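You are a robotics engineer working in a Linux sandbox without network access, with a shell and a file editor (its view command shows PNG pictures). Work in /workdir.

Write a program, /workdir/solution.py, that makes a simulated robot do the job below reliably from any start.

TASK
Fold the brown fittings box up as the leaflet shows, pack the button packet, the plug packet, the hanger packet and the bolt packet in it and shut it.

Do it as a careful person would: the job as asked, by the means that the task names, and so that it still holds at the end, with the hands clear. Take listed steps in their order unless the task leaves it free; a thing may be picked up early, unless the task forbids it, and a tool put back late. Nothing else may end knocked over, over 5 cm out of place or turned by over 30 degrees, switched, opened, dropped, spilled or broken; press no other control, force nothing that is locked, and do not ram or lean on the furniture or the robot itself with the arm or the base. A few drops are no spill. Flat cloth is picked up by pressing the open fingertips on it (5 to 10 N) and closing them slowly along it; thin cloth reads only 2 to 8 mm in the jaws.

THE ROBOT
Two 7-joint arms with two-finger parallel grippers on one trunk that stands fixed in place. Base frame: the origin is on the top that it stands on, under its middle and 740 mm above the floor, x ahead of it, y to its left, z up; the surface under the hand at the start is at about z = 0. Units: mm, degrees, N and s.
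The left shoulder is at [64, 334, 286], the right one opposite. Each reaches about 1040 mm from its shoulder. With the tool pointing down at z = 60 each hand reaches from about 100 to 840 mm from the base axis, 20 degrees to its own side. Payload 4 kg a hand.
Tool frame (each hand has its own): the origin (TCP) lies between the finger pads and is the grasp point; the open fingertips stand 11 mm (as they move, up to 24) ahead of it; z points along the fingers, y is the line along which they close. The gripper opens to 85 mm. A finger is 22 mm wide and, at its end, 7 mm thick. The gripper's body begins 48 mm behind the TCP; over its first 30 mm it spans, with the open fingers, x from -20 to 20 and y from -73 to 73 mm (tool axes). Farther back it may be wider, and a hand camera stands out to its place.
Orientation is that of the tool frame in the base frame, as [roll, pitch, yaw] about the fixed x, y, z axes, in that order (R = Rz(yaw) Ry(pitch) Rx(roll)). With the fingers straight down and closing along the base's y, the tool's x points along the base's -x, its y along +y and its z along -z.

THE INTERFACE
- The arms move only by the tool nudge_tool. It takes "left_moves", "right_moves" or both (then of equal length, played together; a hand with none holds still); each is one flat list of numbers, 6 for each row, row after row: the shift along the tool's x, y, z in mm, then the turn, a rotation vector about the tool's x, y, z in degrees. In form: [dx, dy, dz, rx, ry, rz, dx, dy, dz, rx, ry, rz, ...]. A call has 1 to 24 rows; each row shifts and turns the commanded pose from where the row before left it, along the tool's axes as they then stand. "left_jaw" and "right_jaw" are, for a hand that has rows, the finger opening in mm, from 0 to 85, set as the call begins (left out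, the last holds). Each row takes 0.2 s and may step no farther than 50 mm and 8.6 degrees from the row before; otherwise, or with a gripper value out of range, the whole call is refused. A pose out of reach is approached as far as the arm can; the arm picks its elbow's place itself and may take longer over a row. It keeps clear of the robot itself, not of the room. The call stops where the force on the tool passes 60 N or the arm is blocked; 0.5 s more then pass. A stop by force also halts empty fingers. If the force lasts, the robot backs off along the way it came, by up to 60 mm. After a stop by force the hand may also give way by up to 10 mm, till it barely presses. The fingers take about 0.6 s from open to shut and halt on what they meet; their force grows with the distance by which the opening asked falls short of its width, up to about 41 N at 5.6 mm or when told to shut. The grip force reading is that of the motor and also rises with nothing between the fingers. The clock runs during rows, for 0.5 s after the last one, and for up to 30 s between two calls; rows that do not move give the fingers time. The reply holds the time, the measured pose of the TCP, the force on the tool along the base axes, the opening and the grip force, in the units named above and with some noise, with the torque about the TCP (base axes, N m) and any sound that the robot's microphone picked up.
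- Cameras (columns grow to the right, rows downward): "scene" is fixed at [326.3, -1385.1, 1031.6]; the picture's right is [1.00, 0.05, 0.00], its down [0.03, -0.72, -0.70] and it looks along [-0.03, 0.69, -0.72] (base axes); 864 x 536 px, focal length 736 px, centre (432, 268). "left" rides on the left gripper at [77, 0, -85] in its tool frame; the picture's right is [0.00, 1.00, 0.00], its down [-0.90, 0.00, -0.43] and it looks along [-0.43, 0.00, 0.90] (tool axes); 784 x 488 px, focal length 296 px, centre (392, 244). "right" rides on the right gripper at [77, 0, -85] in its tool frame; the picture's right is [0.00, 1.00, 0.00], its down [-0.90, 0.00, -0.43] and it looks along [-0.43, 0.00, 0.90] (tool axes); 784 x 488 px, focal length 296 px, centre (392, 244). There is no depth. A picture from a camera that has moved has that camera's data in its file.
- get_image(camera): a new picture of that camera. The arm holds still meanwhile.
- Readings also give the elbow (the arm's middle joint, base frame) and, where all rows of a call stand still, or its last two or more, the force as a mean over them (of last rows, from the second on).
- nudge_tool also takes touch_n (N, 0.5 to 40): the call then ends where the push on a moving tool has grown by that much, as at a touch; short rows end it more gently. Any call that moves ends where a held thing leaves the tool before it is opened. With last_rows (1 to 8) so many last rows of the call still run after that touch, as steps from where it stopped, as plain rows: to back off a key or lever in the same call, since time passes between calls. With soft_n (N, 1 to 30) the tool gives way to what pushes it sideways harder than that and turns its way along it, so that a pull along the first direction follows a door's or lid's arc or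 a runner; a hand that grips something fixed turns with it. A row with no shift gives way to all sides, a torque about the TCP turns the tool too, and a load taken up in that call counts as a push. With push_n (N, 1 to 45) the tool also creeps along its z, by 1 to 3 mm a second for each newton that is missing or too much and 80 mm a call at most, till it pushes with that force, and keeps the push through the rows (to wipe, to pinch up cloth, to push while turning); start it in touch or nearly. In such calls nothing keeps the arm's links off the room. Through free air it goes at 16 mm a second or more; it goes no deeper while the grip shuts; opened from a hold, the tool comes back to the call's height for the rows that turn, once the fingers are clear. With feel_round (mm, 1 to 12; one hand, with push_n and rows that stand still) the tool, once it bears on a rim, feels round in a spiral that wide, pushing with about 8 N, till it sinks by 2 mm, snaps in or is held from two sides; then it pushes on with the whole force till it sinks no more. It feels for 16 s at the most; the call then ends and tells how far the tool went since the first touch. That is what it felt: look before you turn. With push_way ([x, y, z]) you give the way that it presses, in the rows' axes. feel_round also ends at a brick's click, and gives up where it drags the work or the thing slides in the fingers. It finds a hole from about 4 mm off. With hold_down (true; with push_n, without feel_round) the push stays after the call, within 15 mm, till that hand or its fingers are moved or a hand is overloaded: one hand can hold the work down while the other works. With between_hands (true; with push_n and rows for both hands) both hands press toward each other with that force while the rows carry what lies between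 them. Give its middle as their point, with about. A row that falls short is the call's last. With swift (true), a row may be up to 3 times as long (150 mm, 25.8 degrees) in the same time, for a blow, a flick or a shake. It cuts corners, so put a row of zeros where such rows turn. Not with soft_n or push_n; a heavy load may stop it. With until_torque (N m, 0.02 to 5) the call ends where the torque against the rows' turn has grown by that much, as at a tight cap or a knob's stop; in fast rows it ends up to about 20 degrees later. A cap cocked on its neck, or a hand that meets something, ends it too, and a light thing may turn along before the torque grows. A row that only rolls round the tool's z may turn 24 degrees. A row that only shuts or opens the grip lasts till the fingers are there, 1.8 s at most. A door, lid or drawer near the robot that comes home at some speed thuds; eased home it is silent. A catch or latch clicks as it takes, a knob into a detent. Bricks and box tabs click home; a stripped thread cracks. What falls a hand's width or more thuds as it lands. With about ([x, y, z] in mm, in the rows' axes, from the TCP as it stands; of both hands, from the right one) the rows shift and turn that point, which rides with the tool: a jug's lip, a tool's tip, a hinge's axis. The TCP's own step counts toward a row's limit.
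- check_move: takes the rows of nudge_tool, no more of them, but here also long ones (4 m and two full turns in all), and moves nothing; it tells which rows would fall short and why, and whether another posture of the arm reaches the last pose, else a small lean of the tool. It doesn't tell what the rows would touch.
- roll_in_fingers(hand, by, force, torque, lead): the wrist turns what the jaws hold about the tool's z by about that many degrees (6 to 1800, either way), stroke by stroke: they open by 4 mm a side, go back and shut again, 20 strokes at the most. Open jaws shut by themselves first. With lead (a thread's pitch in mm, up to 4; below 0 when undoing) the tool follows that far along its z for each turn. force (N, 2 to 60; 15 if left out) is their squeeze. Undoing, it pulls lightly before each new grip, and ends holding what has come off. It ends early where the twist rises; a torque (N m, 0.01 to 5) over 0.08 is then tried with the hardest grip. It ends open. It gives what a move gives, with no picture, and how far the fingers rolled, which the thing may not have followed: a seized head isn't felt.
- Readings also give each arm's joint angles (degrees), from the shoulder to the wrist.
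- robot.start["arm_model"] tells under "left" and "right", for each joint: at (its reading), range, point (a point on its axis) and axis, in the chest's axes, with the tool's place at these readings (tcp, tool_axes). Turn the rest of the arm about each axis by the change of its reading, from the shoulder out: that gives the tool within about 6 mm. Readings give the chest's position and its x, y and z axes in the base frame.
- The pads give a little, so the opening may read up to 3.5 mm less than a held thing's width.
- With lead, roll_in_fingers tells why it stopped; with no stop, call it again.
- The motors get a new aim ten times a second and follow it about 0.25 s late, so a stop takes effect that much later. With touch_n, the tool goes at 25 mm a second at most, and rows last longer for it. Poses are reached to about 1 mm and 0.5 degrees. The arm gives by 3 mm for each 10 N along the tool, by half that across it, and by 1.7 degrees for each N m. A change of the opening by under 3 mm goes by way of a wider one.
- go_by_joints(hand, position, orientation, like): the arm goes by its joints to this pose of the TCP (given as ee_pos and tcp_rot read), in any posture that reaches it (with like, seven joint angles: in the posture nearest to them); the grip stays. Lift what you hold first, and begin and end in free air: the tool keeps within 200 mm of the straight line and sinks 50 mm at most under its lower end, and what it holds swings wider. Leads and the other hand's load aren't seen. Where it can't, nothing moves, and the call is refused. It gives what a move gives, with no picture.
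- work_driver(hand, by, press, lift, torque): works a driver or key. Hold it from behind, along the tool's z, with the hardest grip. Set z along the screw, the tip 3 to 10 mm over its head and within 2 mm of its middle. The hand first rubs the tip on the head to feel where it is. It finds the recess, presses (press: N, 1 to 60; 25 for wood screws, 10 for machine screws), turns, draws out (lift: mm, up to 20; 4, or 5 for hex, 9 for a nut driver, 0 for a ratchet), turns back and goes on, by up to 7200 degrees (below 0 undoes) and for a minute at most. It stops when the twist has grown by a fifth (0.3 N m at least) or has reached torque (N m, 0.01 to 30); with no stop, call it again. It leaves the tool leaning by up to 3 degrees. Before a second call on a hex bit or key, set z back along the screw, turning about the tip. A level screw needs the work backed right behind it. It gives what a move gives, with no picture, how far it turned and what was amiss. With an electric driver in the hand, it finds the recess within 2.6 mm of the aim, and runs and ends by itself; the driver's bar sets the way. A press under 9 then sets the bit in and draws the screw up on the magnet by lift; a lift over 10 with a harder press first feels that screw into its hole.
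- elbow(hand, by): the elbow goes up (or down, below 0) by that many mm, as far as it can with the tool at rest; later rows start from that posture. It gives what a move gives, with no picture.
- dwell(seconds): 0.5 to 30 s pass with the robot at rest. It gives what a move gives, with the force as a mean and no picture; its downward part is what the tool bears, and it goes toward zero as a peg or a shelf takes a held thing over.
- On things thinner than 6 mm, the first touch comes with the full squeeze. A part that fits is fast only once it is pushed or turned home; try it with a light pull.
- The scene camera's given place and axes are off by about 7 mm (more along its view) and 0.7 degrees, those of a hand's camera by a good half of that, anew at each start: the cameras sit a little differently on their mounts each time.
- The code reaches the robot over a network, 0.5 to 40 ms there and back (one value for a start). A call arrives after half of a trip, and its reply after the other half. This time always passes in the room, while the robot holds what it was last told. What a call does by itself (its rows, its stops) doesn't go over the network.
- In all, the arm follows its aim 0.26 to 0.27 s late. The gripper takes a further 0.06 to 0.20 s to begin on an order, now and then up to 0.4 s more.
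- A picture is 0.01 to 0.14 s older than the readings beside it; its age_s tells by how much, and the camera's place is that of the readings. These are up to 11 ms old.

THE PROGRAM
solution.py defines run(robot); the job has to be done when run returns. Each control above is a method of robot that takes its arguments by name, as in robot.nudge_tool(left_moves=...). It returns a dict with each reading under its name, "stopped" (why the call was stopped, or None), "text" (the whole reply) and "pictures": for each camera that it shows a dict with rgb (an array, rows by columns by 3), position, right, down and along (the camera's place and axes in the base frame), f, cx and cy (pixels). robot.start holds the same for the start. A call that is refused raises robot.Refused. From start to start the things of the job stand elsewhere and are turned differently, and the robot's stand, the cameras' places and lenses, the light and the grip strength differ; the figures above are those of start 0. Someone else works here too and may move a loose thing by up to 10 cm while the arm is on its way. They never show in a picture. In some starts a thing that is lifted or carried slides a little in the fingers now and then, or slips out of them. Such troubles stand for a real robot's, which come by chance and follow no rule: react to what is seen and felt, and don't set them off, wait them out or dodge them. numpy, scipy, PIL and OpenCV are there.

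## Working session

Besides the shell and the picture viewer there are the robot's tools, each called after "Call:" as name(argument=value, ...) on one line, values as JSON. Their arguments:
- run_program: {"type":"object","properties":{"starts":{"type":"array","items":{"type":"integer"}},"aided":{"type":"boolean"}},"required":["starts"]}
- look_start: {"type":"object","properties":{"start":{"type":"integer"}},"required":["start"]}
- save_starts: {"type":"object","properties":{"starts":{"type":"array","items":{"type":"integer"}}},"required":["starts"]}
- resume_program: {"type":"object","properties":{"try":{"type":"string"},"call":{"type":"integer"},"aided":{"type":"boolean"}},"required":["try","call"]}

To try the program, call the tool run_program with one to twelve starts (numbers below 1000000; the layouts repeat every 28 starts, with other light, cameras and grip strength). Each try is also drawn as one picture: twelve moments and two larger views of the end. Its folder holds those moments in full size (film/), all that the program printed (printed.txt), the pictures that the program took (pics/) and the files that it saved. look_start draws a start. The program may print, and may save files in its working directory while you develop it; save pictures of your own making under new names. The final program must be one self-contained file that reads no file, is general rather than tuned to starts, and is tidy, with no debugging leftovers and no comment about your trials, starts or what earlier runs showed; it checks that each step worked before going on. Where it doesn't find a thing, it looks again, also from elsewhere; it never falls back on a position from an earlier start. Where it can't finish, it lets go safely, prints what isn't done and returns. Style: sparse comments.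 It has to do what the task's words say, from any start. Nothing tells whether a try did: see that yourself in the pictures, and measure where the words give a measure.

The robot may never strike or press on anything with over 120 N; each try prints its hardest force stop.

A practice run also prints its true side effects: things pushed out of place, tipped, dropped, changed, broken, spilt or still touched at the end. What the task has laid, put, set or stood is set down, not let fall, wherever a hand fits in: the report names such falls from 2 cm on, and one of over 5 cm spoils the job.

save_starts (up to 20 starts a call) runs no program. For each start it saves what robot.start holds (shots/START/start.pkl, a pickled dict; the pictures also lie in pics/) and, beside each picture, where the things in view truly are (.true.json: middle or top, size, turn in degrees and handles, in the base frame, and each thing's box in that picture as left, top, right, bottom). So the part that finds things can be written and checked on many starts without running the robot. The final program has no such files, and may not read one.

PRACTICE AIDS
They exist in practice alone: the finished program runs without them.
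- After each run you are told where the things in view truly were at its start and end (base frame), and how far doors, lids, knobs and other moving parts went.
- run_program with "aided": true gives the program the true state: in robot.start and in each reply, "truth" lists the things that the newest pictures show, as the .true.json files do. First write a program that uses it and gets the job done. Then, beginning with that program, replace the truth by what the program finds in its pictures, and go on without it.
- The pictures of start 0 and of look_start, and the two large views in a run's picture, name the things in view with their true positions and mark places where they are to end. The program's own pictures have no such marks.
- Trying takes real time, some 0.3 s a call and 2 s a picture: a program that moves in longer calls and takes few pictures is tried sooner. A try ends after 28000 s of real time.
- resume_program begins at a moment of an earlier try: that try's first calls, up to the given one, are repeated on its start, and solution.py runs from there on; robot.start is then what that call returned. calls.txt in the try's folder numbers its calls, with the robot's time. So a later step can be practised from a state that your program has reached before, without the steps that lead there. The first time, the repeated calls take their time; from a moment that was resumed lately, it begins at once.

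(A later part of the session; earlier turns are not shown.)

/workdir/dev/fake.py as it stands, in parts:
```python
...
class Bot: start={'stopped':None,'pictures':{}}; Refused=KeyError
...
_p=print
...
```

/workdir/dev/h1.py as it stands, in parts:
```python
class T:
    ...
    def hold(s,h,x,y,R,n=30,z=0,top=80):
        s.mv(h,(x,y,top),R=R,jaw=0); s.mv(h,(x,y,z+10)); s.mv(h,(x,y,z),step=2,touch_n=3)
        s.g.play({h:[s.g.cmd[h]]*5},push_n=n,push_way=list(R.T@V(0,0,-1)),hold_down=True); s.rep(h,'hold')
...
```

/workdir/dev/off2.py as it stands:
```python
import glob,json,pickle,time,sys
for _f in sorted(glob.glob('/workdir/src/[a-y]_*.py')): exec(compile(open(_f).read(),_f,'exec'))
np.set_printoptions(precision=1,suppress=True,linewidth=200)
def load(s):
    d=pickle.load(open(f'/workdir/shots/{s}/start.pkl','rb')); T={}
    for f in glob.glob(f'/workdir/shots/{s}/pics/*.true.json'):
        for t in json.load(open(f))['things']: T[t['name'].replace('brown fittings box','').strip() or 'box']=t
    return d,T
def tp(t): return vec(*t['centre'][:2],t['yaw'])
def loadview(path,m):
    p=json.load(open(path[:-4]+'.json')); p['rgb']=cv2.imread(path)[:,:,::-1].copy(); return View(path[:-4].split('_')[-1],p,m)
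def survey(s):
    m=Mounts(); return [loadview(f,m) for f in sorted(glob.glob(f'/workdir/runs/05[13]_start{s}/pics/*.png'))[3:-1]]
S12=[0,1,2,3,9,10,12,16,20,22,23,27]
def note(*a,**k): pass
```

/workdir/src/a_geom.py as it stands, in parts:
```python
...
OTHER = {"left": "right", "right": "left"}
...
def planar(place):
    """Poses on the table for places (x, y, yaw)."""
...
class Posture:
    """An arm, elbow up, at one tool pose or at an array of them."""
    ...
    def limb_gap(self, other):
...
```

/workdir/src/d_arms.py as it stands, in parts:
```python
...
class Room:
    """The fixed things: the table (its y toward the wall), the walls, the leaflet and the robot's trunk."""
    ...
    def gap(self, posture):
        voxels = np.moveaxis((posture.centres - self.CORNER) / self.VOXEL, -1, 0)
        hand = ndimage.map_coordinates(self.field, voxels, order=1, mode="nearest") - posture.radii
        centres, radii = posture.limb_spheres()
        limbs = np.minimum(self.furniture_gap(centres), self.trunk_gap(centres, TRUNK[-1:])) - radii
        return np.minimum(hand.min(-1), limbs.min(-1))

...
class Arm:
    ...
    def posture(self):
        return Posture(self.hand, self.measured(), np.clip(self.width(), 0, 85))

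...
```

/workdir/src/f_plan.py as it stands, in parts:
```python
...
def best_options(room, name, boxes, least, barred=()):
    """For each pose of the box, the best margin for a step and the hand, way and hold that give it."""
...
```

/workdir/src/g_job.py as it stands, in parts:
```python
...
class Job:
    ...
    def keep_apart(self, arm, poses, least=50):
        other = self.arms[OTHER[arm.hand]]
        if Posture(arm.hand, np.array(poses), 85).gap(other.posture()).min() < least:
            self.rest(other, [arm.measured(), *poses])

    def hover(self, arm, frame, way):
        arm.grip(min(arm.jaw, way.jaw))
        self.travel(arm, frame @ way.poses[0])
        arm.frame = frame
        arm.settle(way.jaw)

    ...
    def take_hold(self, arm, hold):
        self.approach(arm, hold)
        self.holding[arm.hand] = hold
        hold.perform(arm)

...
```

```bash
cd /workdir; ./sm 057 | cut -c1-900; grep -m8 -E "bear|hold|STOP" <(tail -22 runs/057_start0/log.txt) | cut -c1-110; grep -m5 -E "bear|hold|eased" runs/057_start27/log.txt | cut -c1-110; for s in 15 27; do echo; sed -n '/== lid/,$p' runs/057_start$s/log.txt | cut -c1-150 | head -22; done
```

```text
0 (L0) P P P drag si 
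    !33 STOP 93 stopped in row 4 (left hand): the arm was blocked (hand on something outside); the commanded pose is now the measured one
    
    !34 FAILED stopped in row 4 (left hand): the arm was blocked (hand on something outside); the commanded pose is now the measured one call 93 t 233.6 cpu 46 play < move < perf
    si 
    !44 STOP 111 stopped in row 4 (left hand): the arm was blocked (hand on something outside); the commanded pose is now the measured one
    
    !45 FAILED stopped in row 4 (left hand): the arm was blocked (hand on something outside); the commanded pose is now the measured one call 111 t 254.8 cpu 49 play < move < per
    si 
    !55 STOP 129 stopped in row 4 (left hand): the arm was blocked (hand on something outside); the commanded pose is now the measured one
    
    !56 FAILED stopped in row 4 (left hand): the arm was blocked (hand on something outside); the commanded pose is now the measured one call 129 t 276.2 cpu 52 play < move < per
    END t 279.2 cpu 52 err1.2 sh0.83 ref0
3 (L3) P si P 
    !32 FAILED stopped (right hand): the held thing left the tool; the commanded pose is now the measured one call 92 t 263.4 cpu 49 jump < travel < shift_packet < park
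    P P mv 
    !52 SHORT 141 row 1
    
    !55 SHORT 143 row 1
    
    !58 SHORT 145 row 1
    
    !62 SHORT 148 row 1
    si ea ea ea ea ea ea ea ea mv 
    !137 SHORT 335 row 1
    
    !140 SHORT 337 row 1
    
    !143 SHORT 339 row 1
    
    !146 SHORT 341 row 1
    
    !149 SHORT 343 row 1
    ea ea fr in wi 
    !202 STOP 493 stopped in row 4 (left hand): the arm was blocked; the commanded pose is now the measured one
    
    !203 FAILED stopped in row 4 (left hand): the arm was blocked; the commanded pose is now the measured one call 493 t 1043.8 cpu 84 play < move < perform < take_hold
    wi 
    !213 STOP 511 stopped in row 4 (left hand): the arm was blocked; the commanded pose is now the measured one
    
    !214 FAILED stopped in row 4 (left hand): the arm was blocked; the commanded pose is now the measured one call 511 t 1064.8 cpu 86 play < move < perform < take_hold
    END t 1068.3 cpu 86 err1.5 sh0.69 ref0
15 (L15) P 
    !11 FAILED the button packet isn't between the fingers call 26 t 93.3 cpu 45 shift_packet < park < advance < finish
    P P P P drag si si ea ea mv 
    !98 SHORT 290 row 1
    
    !101 SHORT 292 row 1
    
    !104 SHORT 294 row 1
    ea ea fr in mv 
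    !161 SHORT 449 row 1
    
    !165 SHORT 452 row 1
    
    !168 SHORT 454 row 1
    wi wi fl ba pa li END t 1440.2 cpu 91 err3.3 sh0.47 ref0
27 (L27) si mv 
    !25 SHORT 65 row 1
    
    !28 SHORT 67 row 1
    
    !31 SHORT 69 row 1
    si ea ea ea ea fr in wi wi wi wi wi wi mv fl ba P pa li 
    !217 FAILED the lid didn't go in call 603 t 1155.7 cpu 83 perform < fold < advance < finish
    mv 
    !221 FAILED the box isn't where it was call 616 t 1167.4 cpu 86 check_box < approach < take_hold < carry
    mv li 
    !229 FAILED the left hand met nothing to bear on call 641 t 1201.1 cpu 88 land < bear < perform < take_hold
    END t 1203.0 cpu 88 err540.0 sh0.27 ref0
  bear | tip -21 46 5 e -1 -0 7 F 2 2 9 w 0.2 box [-1.1 -2.2 -0.4]
  hold | tip -21 46 5 e -3 -2 7 F 6 10 30 w 0.2 box [-1.4 -3.6 -0.4]
STOP 111 stopped in row 4 (left hand): the arm was blocked (hand on something outside); the commanded pose is 
FAILED stopped in row 4 (left hand): the arm was blocked (hand on something outside); the commanded pose is no
  bear | tip -21 47 5 e -1 -1 7 F 1 0 7 w 0.2 box [-1.4 -2.1 -0.4]
  hold | tip -21 47 5 e -2 -1 7 F 5 6 28 w 0.2 box [-1.4 -2.1 -0.4]
STOP 129 stopped in row 4 (left hand): the arm was blocked (hand on something outside); the commanded pose is 
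FAILED stopped in row 4 (left hand): the arm was blocked (hand on something outside); the commanded pose is no
  bear | tip 19 48 6 e -0 -3 6 F -0 -1 10 w 0.0 box [-0.5 -0.3 0.2]
  hold | tip 19 49 5 e 0 -2 6 F 3 1 40 w 0.0 box [-0.5 -0.3 0.2]
  hold | tip 19 49 5 e -2 -2 6 F 1 -1 43 w 0.0 box [-0.5 -0.3 0.2]
  eased | tip 19 49 6 e -2 -3 7 F -3 -0 6 w 0.0 ls=76 box [-0.5 -0.3 0.2]
  bear | tip -20 -48 6 e 1 -1 7 F -2 1 13 w 0.0 ls=76 box [1.0 0.8 0.3]

== lid call 681 t 1373.0 cpu 90
check_box [1.9 -0.8 -0.0] doubt 1.05 share 0.57 pic138 ERR [0.2 2.0 0.2]
  bear | tip -0 -81 56 e 1 0 4 F 2 2 12 w 0.0 box [-0.2 -2.0 -0.2]
  hold | tip -0 -81 56 e -0 -1 4 F -1 -0 16 w 0.0 box [-0.2 -2.0 -0.2]
  hold | tip -0 -81 56 e 0 -0 4 F 0 -0 16 w 0.0 box [-0.2 -2.0 -0.2]
check_box [-0.1 0.1 0.1] doubt 0.89 share 0.59 pic141 ERR [0.2 1.1 0.3]
  raise | tip -0 207 141 e -0 -0 1 F 0 1 0 w 0.1 l=16 box [-0.2 -1.1 -0.3]
  raise | tip -1 95 183 e -1 -0 0 F -1 1 0 w 0.1 l=19 box [-0.2 -1.1 -0.3]
  raise | tip -1 4 137 e -1 -0 -0 F 1 1 2 w 0.1 l=43 box [-0.2 -1.1 -0.3]
  eased | tip -0 -81 56 e 0 -0 4 F -0 -2 6 w 0.0 box [-0.3 -1.0 -0.2]
  25 | tip -1 16 88 e -1 0 0 F 0 1 2 w 0.1 bw=90 lbe=90 l=62 lf=54 box [0.1 -4.1 -0.3]
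  tuck | tip 1 -84 79 e 1 -1 -2 F 2 -4 -4 w 0.0 l=56 lf=92 box [1.2 -6.9 -0.2]
  10 | tip 1 15 72 e 1 -1 3 F 0 2 5 w 0.1 bw=87 l=79 lf=101 box [1.3 -7.0 -0.3]
  0 | tip 0 14 61 e 0 -2 2 F -0 -1 2 w 0.1 l=89 lf=90 rbe=90 box [1.3 -7.0 -0.3]
  front | tip -1 -14 57 e -0 0 -0 F 0 -0 2 w 0.1 l=93 lf=87 box [1.3 -7.0 -0.3]
END t 1440.2 cpu 91

== lid call 570 t 1103.3 cpu 83
check_box [-0.1 -1.0 -0.1] doubt 1.02 share 0.82 pic118 ERR [-0.9 -1.2 -0.2]
  bear | tip 0 -82 55 e -0 -1 4 F 0 -2 16 w 0.2 box [0.9 1.2 0.2]
  hold | tip 0 -83 54 e -0 0 4 F 1 0 15 w 0.2 box [0.9 1.2 0.2]
  hold | tip 0 -83 54 e -1 0 4 F -0 -0 16 w 0.2 box [0.9 1.2 0.2]
check_box [0.8 0.2 -0.1] doubt 0.83 share 0.75 pic121 ERR [-0.2 -0.8 -0.4]
  raise | tip -0 208 140 e 0 0 0 F 0 0 0 w 0.0 iw=94 l=16 box [0.2 0.8 0.4]
  raise | tip 1 95 183 e 1 -1 -0 F 1 1 -1 w 0.0 l=21 box [0.2 0.8 0.4]
  raise | tip -0 3 137 e -0 -1 -0 F -0 1 1 w 0.0 l=44 lf=64 box [0.2 0.8 0.4]
  eased | tip 1 -84 55 e -0 -1 4 F 1 -1 1 w 0.2 box [0.9 1.2 0.2]
  25 | tip 0 14 87 e 0 -1 -0 F 0 0 2 w 0.0 bw=90 lbe=90 l=65 lf=54 box [0.3 -0.2 -0.4]
  tuck | tip -0 -84 80 e -0 -1 -2 F 1 -3 -3 w 0.2 l=61 lf=94 box [1.3 -0.8 -0.6]
  10 | tip 1 15 76 e 1 -1 6 F -1 3 14 w 0.0 bw=88 l=75 box [0.5 -1.2 -0.4]
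FAILED the lid didn't go in call 603 t 1155.7 cpu 83 perform < fold < advance < finish
find_box (([292 -183 -11] 1.13 0.42) ([293 -176 170] 0.78 0.48)) doubt 0.78 share 0.48 pic124 ERR [1.3 5.9 -179]
== (left [294 -136 190]) call 610 t 1157.0 cpu 85
check_box [3.9 -10 0.6] doubt 2.18 share 0.27 pic129 ERR [-20 0.8 -180]
FAILED the box isn't where it was call 616 t 1167.4 cpu 86 check_box < approach < take_hold < carry
find_box (([318 -190 170] 0.87 0.57) ([318 -190 170] 0.86 0.57)) doubt 0.86 share 0.57 pic132 ERR [0.4 1.2 180]
== (left [334 -156 150]) call 622 t 1167.4 cpu 88
check_box [4.9 -3.5 -0.5] doubt 1.13 share 0.40 pic137 ERR [-0.2 -1.5 180]
  pinch | tip 86 0 31 e -0 0 -0 F 1 1 1 w 2.9 bw=11 lbe=81 llw=96 l=84 box [-0.2 -1.5 -180]
```

```bash
cd /workdir && sed -n '197,203p' runs/057_start3/log.txt | cut -c1-140; grep -hE "refused|barred|REFUSED" runs/057_start*/log.txt | cut -c1-200 | sort | uniq -c | head; grep -B4 -m2 barred runs/057_start27/log.txt | cut -c1-120; sed -n '50,54p' runs/057_start3/log.txt | cut -c1-160; grep -hE "bent" runs/057_start{15,27}/log.txt | cut -c1-110; grep -A22 "^def shows_card" src/c_vision.py; cat sm
```

```text
  click 2 | tip -0 -74 56 e -0 2 10 F 3 -2 13 w 0.0 iw=98 wt=81 box [0.1 -1.0 -0.1]
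== (wing -1) call 481 t 1018.7 cpu 83
check_box [0.5 1.2 -0.2] doubt 0.69 share 0.88 pic91 ERR [-0.2 -0.4 -0.1]
  bear | tip 14 190 8 e 0 2 9 F 1 -4 9 w 0.0 box [-0.1 1.3 0.1]
  hold | tip 14 190 7 e -0 4 8 F 5 -3 32 w 0.0 box [-0.1 1.3 0.1]
STOP 493 stopped in row 4 (left hand): the arm was blocked; the commanded pose is now the measured one
FAILED stopped in row 4 (left hand): the arm was blocked; the commanded pose is now the measured one call 493 t 1043.8 cpu 84 play < move < 
     10 barred
check_box [0.8 -4.2 0.3] doubt 0.54 share 0.79 pic74 ERR [0.1 -1.6 -0.3]
  bear | tip 26 165 5 e 1 -0 6 F -2 1 14 w 0.2 box [-0.1 1.6 0.3]
  hold | tip 26 165 5 e 2 -1 6 F -1 4 42 w 0.2 box [-0.1 1.6 0.3]
  hold | tip 26 165 5 e 3 -3 6 F -1 -1 40 w 0.2 box [-0.1 1.6 0.3]
barred
--
check_box [-2.0 2.1 0.2] doubt 0.68 share 0.73 pic76 ERR [-1.1 -0.7 -0.0]
  bear | tip 25 165 3 e 2 -1 6 F -2 1 12 w 0.2 box [0.9 1.7 0.0]
  hold | tip 25 165 2 e 3 -1 6 F -0 2 42 w 0.2 box [1.1 0.7 0.0]
  hold | tip 25 165 3 e 3 -3 6 F 1 1 41 w 0.2 box [1.1 0.7 0.0]
barred
  carried [198 -149 -117] [45 29 -13 130 17 23 -100] | tip -87 0 32 e -1 0 1 F 1 0 3 w 3.3 box [-0.4 -1.0 -0.6]
  carried [215 -145 -86] [45 30 -21 131 27 24 -84] | tip -87 0 32 e -0 0 1 F -1 -2 1 w 3.3 box [-0.4 -0.7 -0.1]
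SHORT 141 row 1
  elbow 7.4 [48 29 -16 131 21 22 -79]
  carried [215 -115 -55] [52 30 -23 131 30 24 -65] | tip -87 -0 32 e -0 -0 1 F -1 1 -1 w 3.0 box [-0.1 -0.8 -0.0]
  bent | tip 40 -25 31 e 0 -0 2 F 2 2 2 w 40.2 rs=134 box [1.3 -0.9 -0.1]
  bent | tip -40 -26 32 e 0 -1 3 F -3 1 2 w 40.9 ls=130 box [1.6 -1.8 0.5]
  bent | tip 34 245 18 e 1 0 1 F 2 0 3 w 41.6 rlw=152 box [2.0 -0.3 0.4]
  bent | tip -33 224 19 e -0 -1 2 F -1 -1 3 w 40.4 llw=150 box [0.4 -0.1 0.0]
  bent | tip -0 253 32 e 0 -1 0 F -1 1 2 w 40.3 lf=116 box [-0.2 -0.5 -0.3]
  bent | tip -41 -25 32 e -1 0 2 F -2 0 3 w 41.2 ls=131 box [0.5 -0.6 0.3]
  bent | tip 40 25 30 e -0 0 0 F 3 1 2 w 40.3 rs=134 box [0.2 0.8 0.6]
  bent | tip 34 226 19 e 1 1 2 F 2 1 2 w 40.1 rlw=151 box [0.8 1.6 0.1]
  bent | tip -31 225 18 e 1 0 1 F 0 -1 3 w 39.9 llw=153 box [0.2 1.6 0.3]
  bent | tip -0 254 34 e -0 1 2 F -0 2 1 w 40.4 lf=115 box [0.1 0.1 0.1]
def shows_card(views, points, shape, box):
    """Whether card is seen at these points of the box frame, where the shape has none."""
    brown = []
    for view in views:
        pixels = view.project(apply(box, points))
        cover = cv2.dilate(covered(view, shape, box), np.ones((5, 5)))
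        pixels = pixels[(sample(cover, pixels) == 0) & (sample(view.lit, pixels) > 0.99)]
        if len(pixels) > 0.15 * len(points):
            brown.append(np.mean(brownness(sample(view.rgb, pixels) / view.mounts.white[view.camera]) > 0.3))
    return min(brown, default=0) > 0.7


def silhouette(view, shape, box):
    """Card edge points that the view shows against the background, with outward picture directions."""
    cover = covered(view, shape, box)
    both = apply(box, shape.edges)
    pixels = view.project(both)
    out, along = (view.project(both[:, 0] + shape.directions[:, k] @ box[:3, :3].T) - pixels[:, 0] for k in (0, 1))
    normals = unit(along[:, ::-1] * (1, -1))
    normals *= np.sign(dot(normals, out))[:, None]
    outer = (np.arange(len(both)), dot(pixels, normals[:, None]).argmax(1))
    points, pixels = both[outer], pixels[outer]
    reach = np.maximum(9 * view.scale(points), 5)[:, None] * vec(0, 0.5, 1) + 2
#!/usr/bin/env python3
# sm RUN : compact summary of every start's log
import sys,glob,re
for d in sorted(glob.glob(f'/workdir/runs/{sys.argv[1]}_*'),key=lambda d:int(re.sub(r'\D','',d.split('start')[1]) or 0)):
    L=open(d+'/log.txt').read().splitlines(); out=[]; err=0; share=1; ref=0
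    for i,l in enumerate(L):
        if l.startswith('=='):
            n=l[3:l.index(' call')]; out.append('drag' if 'None' in n else 'mv' if '[' in n else n.strip('(')[:2])
        elif l.startswith('park'): out.append('P')
        elif l.startswith('REFUSED'): ref+=1
        elif l.startswith(('FAILED','STOP','SHORT')): out.append(f'\n    !{i+1} '+l[:170]+'\n   ')
        elif l.startswith('Traceback'): out.append('\n'+'\n'.join(L[-8:]))
        elif l.startswith('END'): out.append(l)
        m=re.search(r'ERR \[(.*?)\]',l)
        if m and l.startswith('check'): v=list(map(float,m[1].split())); err=max(err,abs(v[0]),abs(v[1]),3*abs(v[2]))
        m=re.search(r'share (\S+)',l)
        if m and l.startswith('check'): share=min(share,float(m[1]))
    print(d.split('_')[1][5:],f'(L{int(d.split("start")[1].split("_")[0])%28})',' '.join(out),f'err{err:.1f} sh{share} ref{ref}')
```

View /workdir/runs/057_start15/film.png

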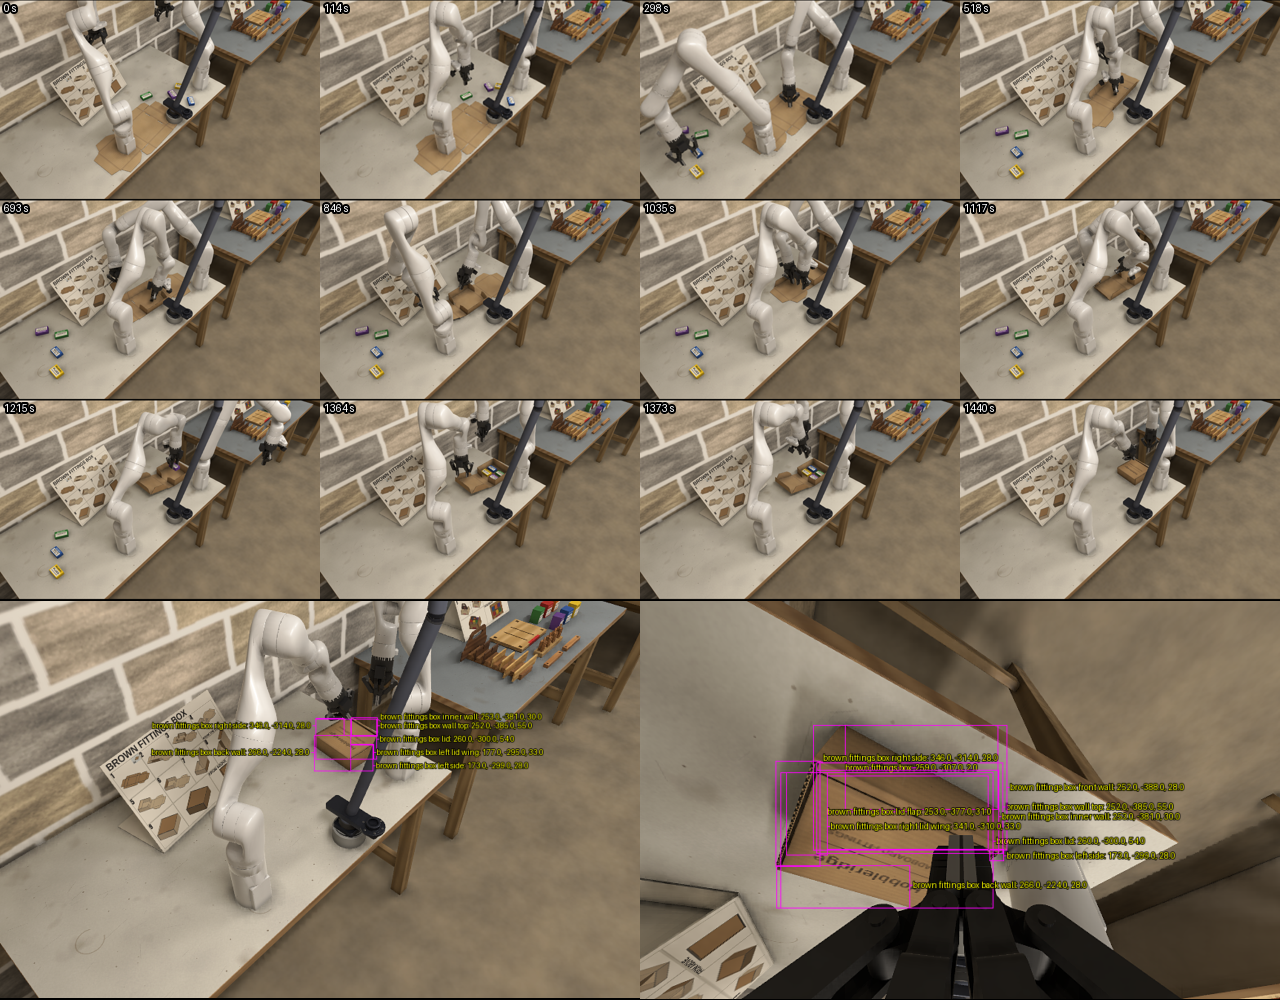

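```bash
cd /workdir && sed -i "s/('FAILED','STOP','SHORT')): out/('FAILED','STOP','SHORT')) and not (L+[''])[i+1].startswith(('  elbow','FAILED stop')): out/; s/elif l.startswith('park'): out.append('P')/elif l.startswith('park'): out.append('P')\n        elif l.startswith('barred'): out[-1]+='x'/" sm && cat dev/fake.py fk && sed -n '/^def best_options/,/^class Planner/p' src/f_plan.py; grep -B7 barred runs/057_start{3,27}/log.txt | grep "==" | cut -c1-80
```

```text
# kinematic dry run of the job logic: fake.py S..   (env DRAW=1 -> pics/v.png, PRE=code)
exec(open('/workdir/dev/off2.py').read())
import os,traceback
def short(n): return 'pa' if n in PACKING else n[:2] if isinstance(n,str) else n[0][0]+''.join('+' if k>0 else '-' for k in n[1:])
OUT=[]; TR=[]; rng=np.random.default_rng(int(os.environ.get('SEED',0)))
def note(*a,job=None,**k):
    if a[0]=='==':
        if isinstance(a[1],tuple) and isinstance(a[1][1],np.ndarray): t=a[1][1]; OUT.append(f"[{(a[1][0] or 'drag')[0]}>{t[0]:.0f},{t[1]:.0f},{wrap(t[2]):.0f}]")
        else:
            m,c=best_options(job.room,a[1],planar([job.place]),0); OUT.append(f"{short(a[1])}{c[0][0][0].upper() if c[0] else 'X'}{m[0]:.0f}"); TR.append(('box',job.done,job.place))
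    if a[0]=='park': OUT.append(f"P({a[1][:2]} {a[2][0]} {a[4][0]:.0f},{a[4][1]:.0f} {a[5]:.0f}{'*'*a[6]})"); TR.append(('park',J.packets[a[1]].place,a[4]))
    if a[0]=='barred': OUT.append('BARRED')
    if a[0]=='FAILED':
        OUT.append(f"!!{a[1]} ({'<'.join(f.name for f in traceback.extract_tb(a[1].__traceback__)[::-1][:5])})!!")
        if sum(o.startswith('!!') for o in OUT)>1: raise SystemExit
class Bot: start={'stopped':None,'pictures':{}}; Refused=KeyError
def _init(s,rig,hand): s.rig,s.hand,s.frame=rig,hand,np.eye(4); s.jaw=s.ordered_jaw=85; s.idle=np.zeros(3); s.w=0; s.aim=pointing(SHOULDER[hand]*(1,1,0)+vec(235,-120,420))
Arm.__init__=_init; Arm.measured=lambda s:s.aim; Arm.width=lambda s:max(s.jaw,s.w)
Arm.reading=lambda s,n:Posture(s.hand,s.aim).joints if n=='joint angles' else Posture(s.hand,s.aim).elbow if n=='elbow' else np.zeros(3)
Rig.call=lambda s,c,**k:CNT.append(c); Rig.look=lambda s,*c:[]
Arm.land=lambda s,T,**k:(s.move(T),0)[1]
for c in (Fold,Ear,LiftFront,RollFront,LiftBack): c.perform=lambda s,arm:arm.move(s.poses[-1 if isinstance(s,(RollFront,LiftBack)) else 0])
Shut.perform=lambda s,arm,o,h:arm.move(s.poses[4])
for c in (Press,Pinch): c.perform=lambda s,arm:arm.move(s.poses[1],jaw=0)
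Press.drag=lambda s,arm,shift:arm.move(pose(shift)@s.poses[0])
Pinch.check=lambda *a:None
_p=print
def print(*a,**k): str(a[0]).startswith("Trying") or _p(*a,**k)
shows_card=lambda *a:False
Job.check_box=lambda s,*c:[]
def _fb(s,v):
    s.place=s.place+rng.normal(0,1,3)
Job.find_box=_fb; Job.find_packet=lambda *a,**k:None; Job.in_box=lambda s,n:True; Job.check_packed=lambda s:None
_sp=Job.shift_packet
def sp(s,name,arm,grasp,*a,**k):
    arm.w=grasp.width
    try: _sp(s,name,arm,grasp,*a,**k)
    finally: arm.w=0
Job.shift_packet=sp
exec(os.environ.get('PRE',''))
ims=[]
for s in map(int,sys.argv[1:]):
    d,T=load(s); t=time.time(); OUT.clear(); TR.clear(); CNT=[]
    def survey(j):
        j.room=Room(*(p+rng.normal(0,1,3)*(2,2,.3) for p in pickle.load(open(f'/workdir/dev/room{s}.pkl','rb')))); j.place=tp(T['box'])
        j.packets={n:Sighting(1,tp(T[n+' packet']),PACKETS[n].size) for n in PACKETS if n+' packet' in T}; j.planner=Planner(j.room,j.place); TR.extend(('pk',p.place) for p in j.packets.values())
    Job.survey=survey; J=Job(Bot())
    try: J.finish()
    except SystemExit: pass
    print(s,tp(T['box']),' '.join(OUT),f'| jumps {CNT.count("go_by_joints")} {time.time()-t:.0f}s',flush=True)
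    im=np.full((300,470,3),90,np.uint8); W=inv(planar(J.room.table)); px=lambda P:np.int32(apply(W,P)[:,:2]*(1,-1)/3+(235,135))
    poly=lambda place,c,col,f=0:(cv2.fillPoly(im,[px(apply(planar(place),at_height(c,0)))],col) if f else cv2.polylines(im,[px(apply(planar(place),at_height(c,0)))],True,col))
    poly(J.room.table,rectangle(-650,650,-360,360),(235,)*3,1); poly(J.room.leaflet,rectangle(-210,210,-96,96),(150,200,200),1)
    for k,e in enumerate([('box',frozenset(),tp(T['box']))]+TR):
        if e[0]=='box':
            col=(0,0,0) if k==0 else (255-17*len(e[1]),80,17*len(e[1])); poly(e[2],cv2.convexHull(np.float32(shape_after(e[1]).shadow[:,:2]))[:,0],col); poly(e[2],PANELS['base'].corners,col)
        if e[0]=='pk': poly(e[1],rectangle(-33,33,-20,20),(0,160,0),1)
        if e[0]=='park': poly(e[2],rectangle(-33,33,-20,20),(0,160,255),1); cv2.line(im,*map(tuple,px(np.array(e[1:])*(1,1,0)).tolist()),(0,160,255))
    for c in ((60,330,0),(60,-330,0),(0,0,0)): cv2.circle(im,tuple(px(vec(*c))[0].tolist()),16,(60,60,60),-1)
    cv2.putText(im,str(s),(3,295),0,.6,(255,255,255),2); cv2.putText(im,'L',tuple((px(vec(60,330,0))[0]+(-5,5)).tolist()),0,.5,(255,255,255),1); cv2.imwrite(f'/tmp/fk{s}.png',im)
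    for f in vars(Planner).values(): getattr(f,'cache_clear',lambda:0)()
#!/bin/bash
# fk S.. : dry runs, two at a time, and a montage in pics/v.png
export OMP_NUM_THREADS=1 OPENBLAS_NUM_THREADS=1
echo "$@" | xargs -n $(( ($#+1)/2 )) -P2 python3 /workdir/dev/fake.py | sort -n
python3 - "$@" <<'E'
import sys,cv2,numpy as np
I=[cv2.imread(f'/tmp/fk{s}.png') for s in sys.argv[1:13]]; I+=[I[0]*0]*(-len(I)%3)
cv2.imwrite('/workdir/pics/v.png',np.vstack([np.hstack(I[k:k+3]) for k in range(0,len(I),3)]))
E
def best_options(room, name, boxes, least, barred=()):
    """For each pose of the box, the best margin for a step and the hand, way and hold that give it."""
    step = step_for(name)
    limit = room.trunk_gap(apply(boxes, step.swept)).min(1)
    best, choice = np.full(len(boxes), least - 1.0), np.full(len(boxes), -1)
    choices, known = [], {}

    def margin(hand, way, index):
        values = known.setdefault((hand, way), np.full(len(boxes), np.nan, np.float32))
        new = index[np.isnan(values[index])]
        values[new] = room.margin(hand, boxes[new], way.poses, way.jaw)
        return values[index]

    def limbs(hand, T, hold, index):
        return Posture(hand, boxes[index] @ T).limb_gap(Posture(OTHER[hand], boxes[index] @ hold.poses[1]))

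    for (score, way, hold), hand in product(step.options, name[1:] if name in PACKING else HANDS):
        index = np.flatnonzero(np.minimum(limit, score) > best + 1)
        if len(index) == 0 or (hand, way, hold) in barred:
            continue
        value = np.minimum(limit[index], score)
        tests = [partial(margin, hand, way)]
        if hold:
            tests.append(partial(margin, OTHER[hand], hold))
            tests += [partial(limbs, hand, T, hold) for T in (way.poses[1], *way.poses[-2:])]
        for test in tests:
            if len(index):
                value = np.minimum(value, test(index))
                index, value = (part[value > best[index] + 1] for part in (index, value))
        best[index], choice[index] = value, len(choices)
        choices.append((hand, way, hold))
    return best, [choices[k] if k >= 0 else None for k in choice]


class Planner:
runs/057_start3/log.txt-== (ear -1 -1) call 220 t 524.4 cpu 63
runs/057_start3/log.txt-== (ear -1 -1) call 233 t 547.9 cpu 64
runs/057_start3/log.txt-== (ear -1 -1) call 245 t 574.7 cpu 66
runs/057_start3/log.txt-== (ear -1 -1) call 257 t 602.3 cpu 68
runs/057_start3/log.txt-== (ear -1 -1) call 269 t 625.0 cpu 69
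runs/057_start3/log.txt-== (ear -1 -1) call 281 t 647.6 cpu 71
runs/057_start27/log.txt-== (wing -1) call 331 t 668.5 cpu 71
runs/057_start27/log.txt-== (wing -1) call 345 t 697.0 cpu 72
runs/057_start27/log.txt-== (wing -1) call 357 t 718.8 cpu 73
runs/057_start27/log.txt-== (wing -1) call 369 t 745.2 cpu 74
```

```bash
cd /workdir && cat > dev/nw.py <<'E'
import sys; A=sys.argv[1:]; sys.argv=sys.argv[:1]
exec(open('/workdir/dev/fake.py').read()); CNT=[]
for a in A:
    r,c,name=a.split(':'); name=eval(name); st=pickle.load(open(f'/workdir/runs/{r}/state{c}.pkl','rb'))
    J=Job(Bot()); J.done,J.place,J.room=st['done'],st['place'],Room(*st['room'])
    for h,(aim,jaw) in st['arms'].items(): J.arms[h].aim,J.arms[h].jaw=aim,jaw
    m,ch=best_options(J.room,name,planar([J.place]),1); hand,way,hold=ch[0]; B=planar(J.place); arm,o=J.arms[hand],J.arms[OTHER[hand]]
    J.keep_apart(o,B@np.array(hold.poses)); J.take_hold(o,hold); T=B@way.poses[0]; P=Posture(hand,T,way.jaw)
    _p(a,hand,m,'place',J.place,'gap',P.gap(o.posture()),'limb',P.limb_gap(o.posture()),'room',J.room.gap(P),'from',arm.posture().joints,arm.aim[:3,3],'to',P.joints,T[:3,3],'other',o.posture().joints)
    try: J.hover(arm,B,way); _p('ok',CNT.count('go_by_joints'))
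    except NoWay: _p('noway')
E
python3 dev/nw.py "057_start3:220:('ear',-1,-1)" "057_start27:331:('wing',-1)"
```

```text
057_start3:220:('ear',-1,-1) left [20.6] place [214.3 -13.4  24.9] gap -8.000090654783492 limb -8.000090654783492 room 37.719334682536 from [ 10.   14.8   0.  108.6   0.   56.6  -0. ] [424.4 265.8 210. ] to [88.  36.6  0.  91.4 16.4 52.7 82.1] [ 147.4 -168.5  128.6] other [ 42.9  43.5   0.  111.8 -35.9  43.6 -32.6]
noway
057_start27:331:('wing',-1) right [22.] place [ 269.9 -112.4  -10.8] gap -15.036323061617054 limb -15.036323061617054 room 66.9132006977906 from [ 20.    2.3   0.  124.1  -0.   53.6   0. ] [ 313.7 -237.7  210. ] to [78.8 33.9  0.  95.3 10.3 51.2 -6.1] [195.  131.  130.3] other [ 40.3  44.    0.  102.3 -10.5  48.2 -21.5]
noway
```

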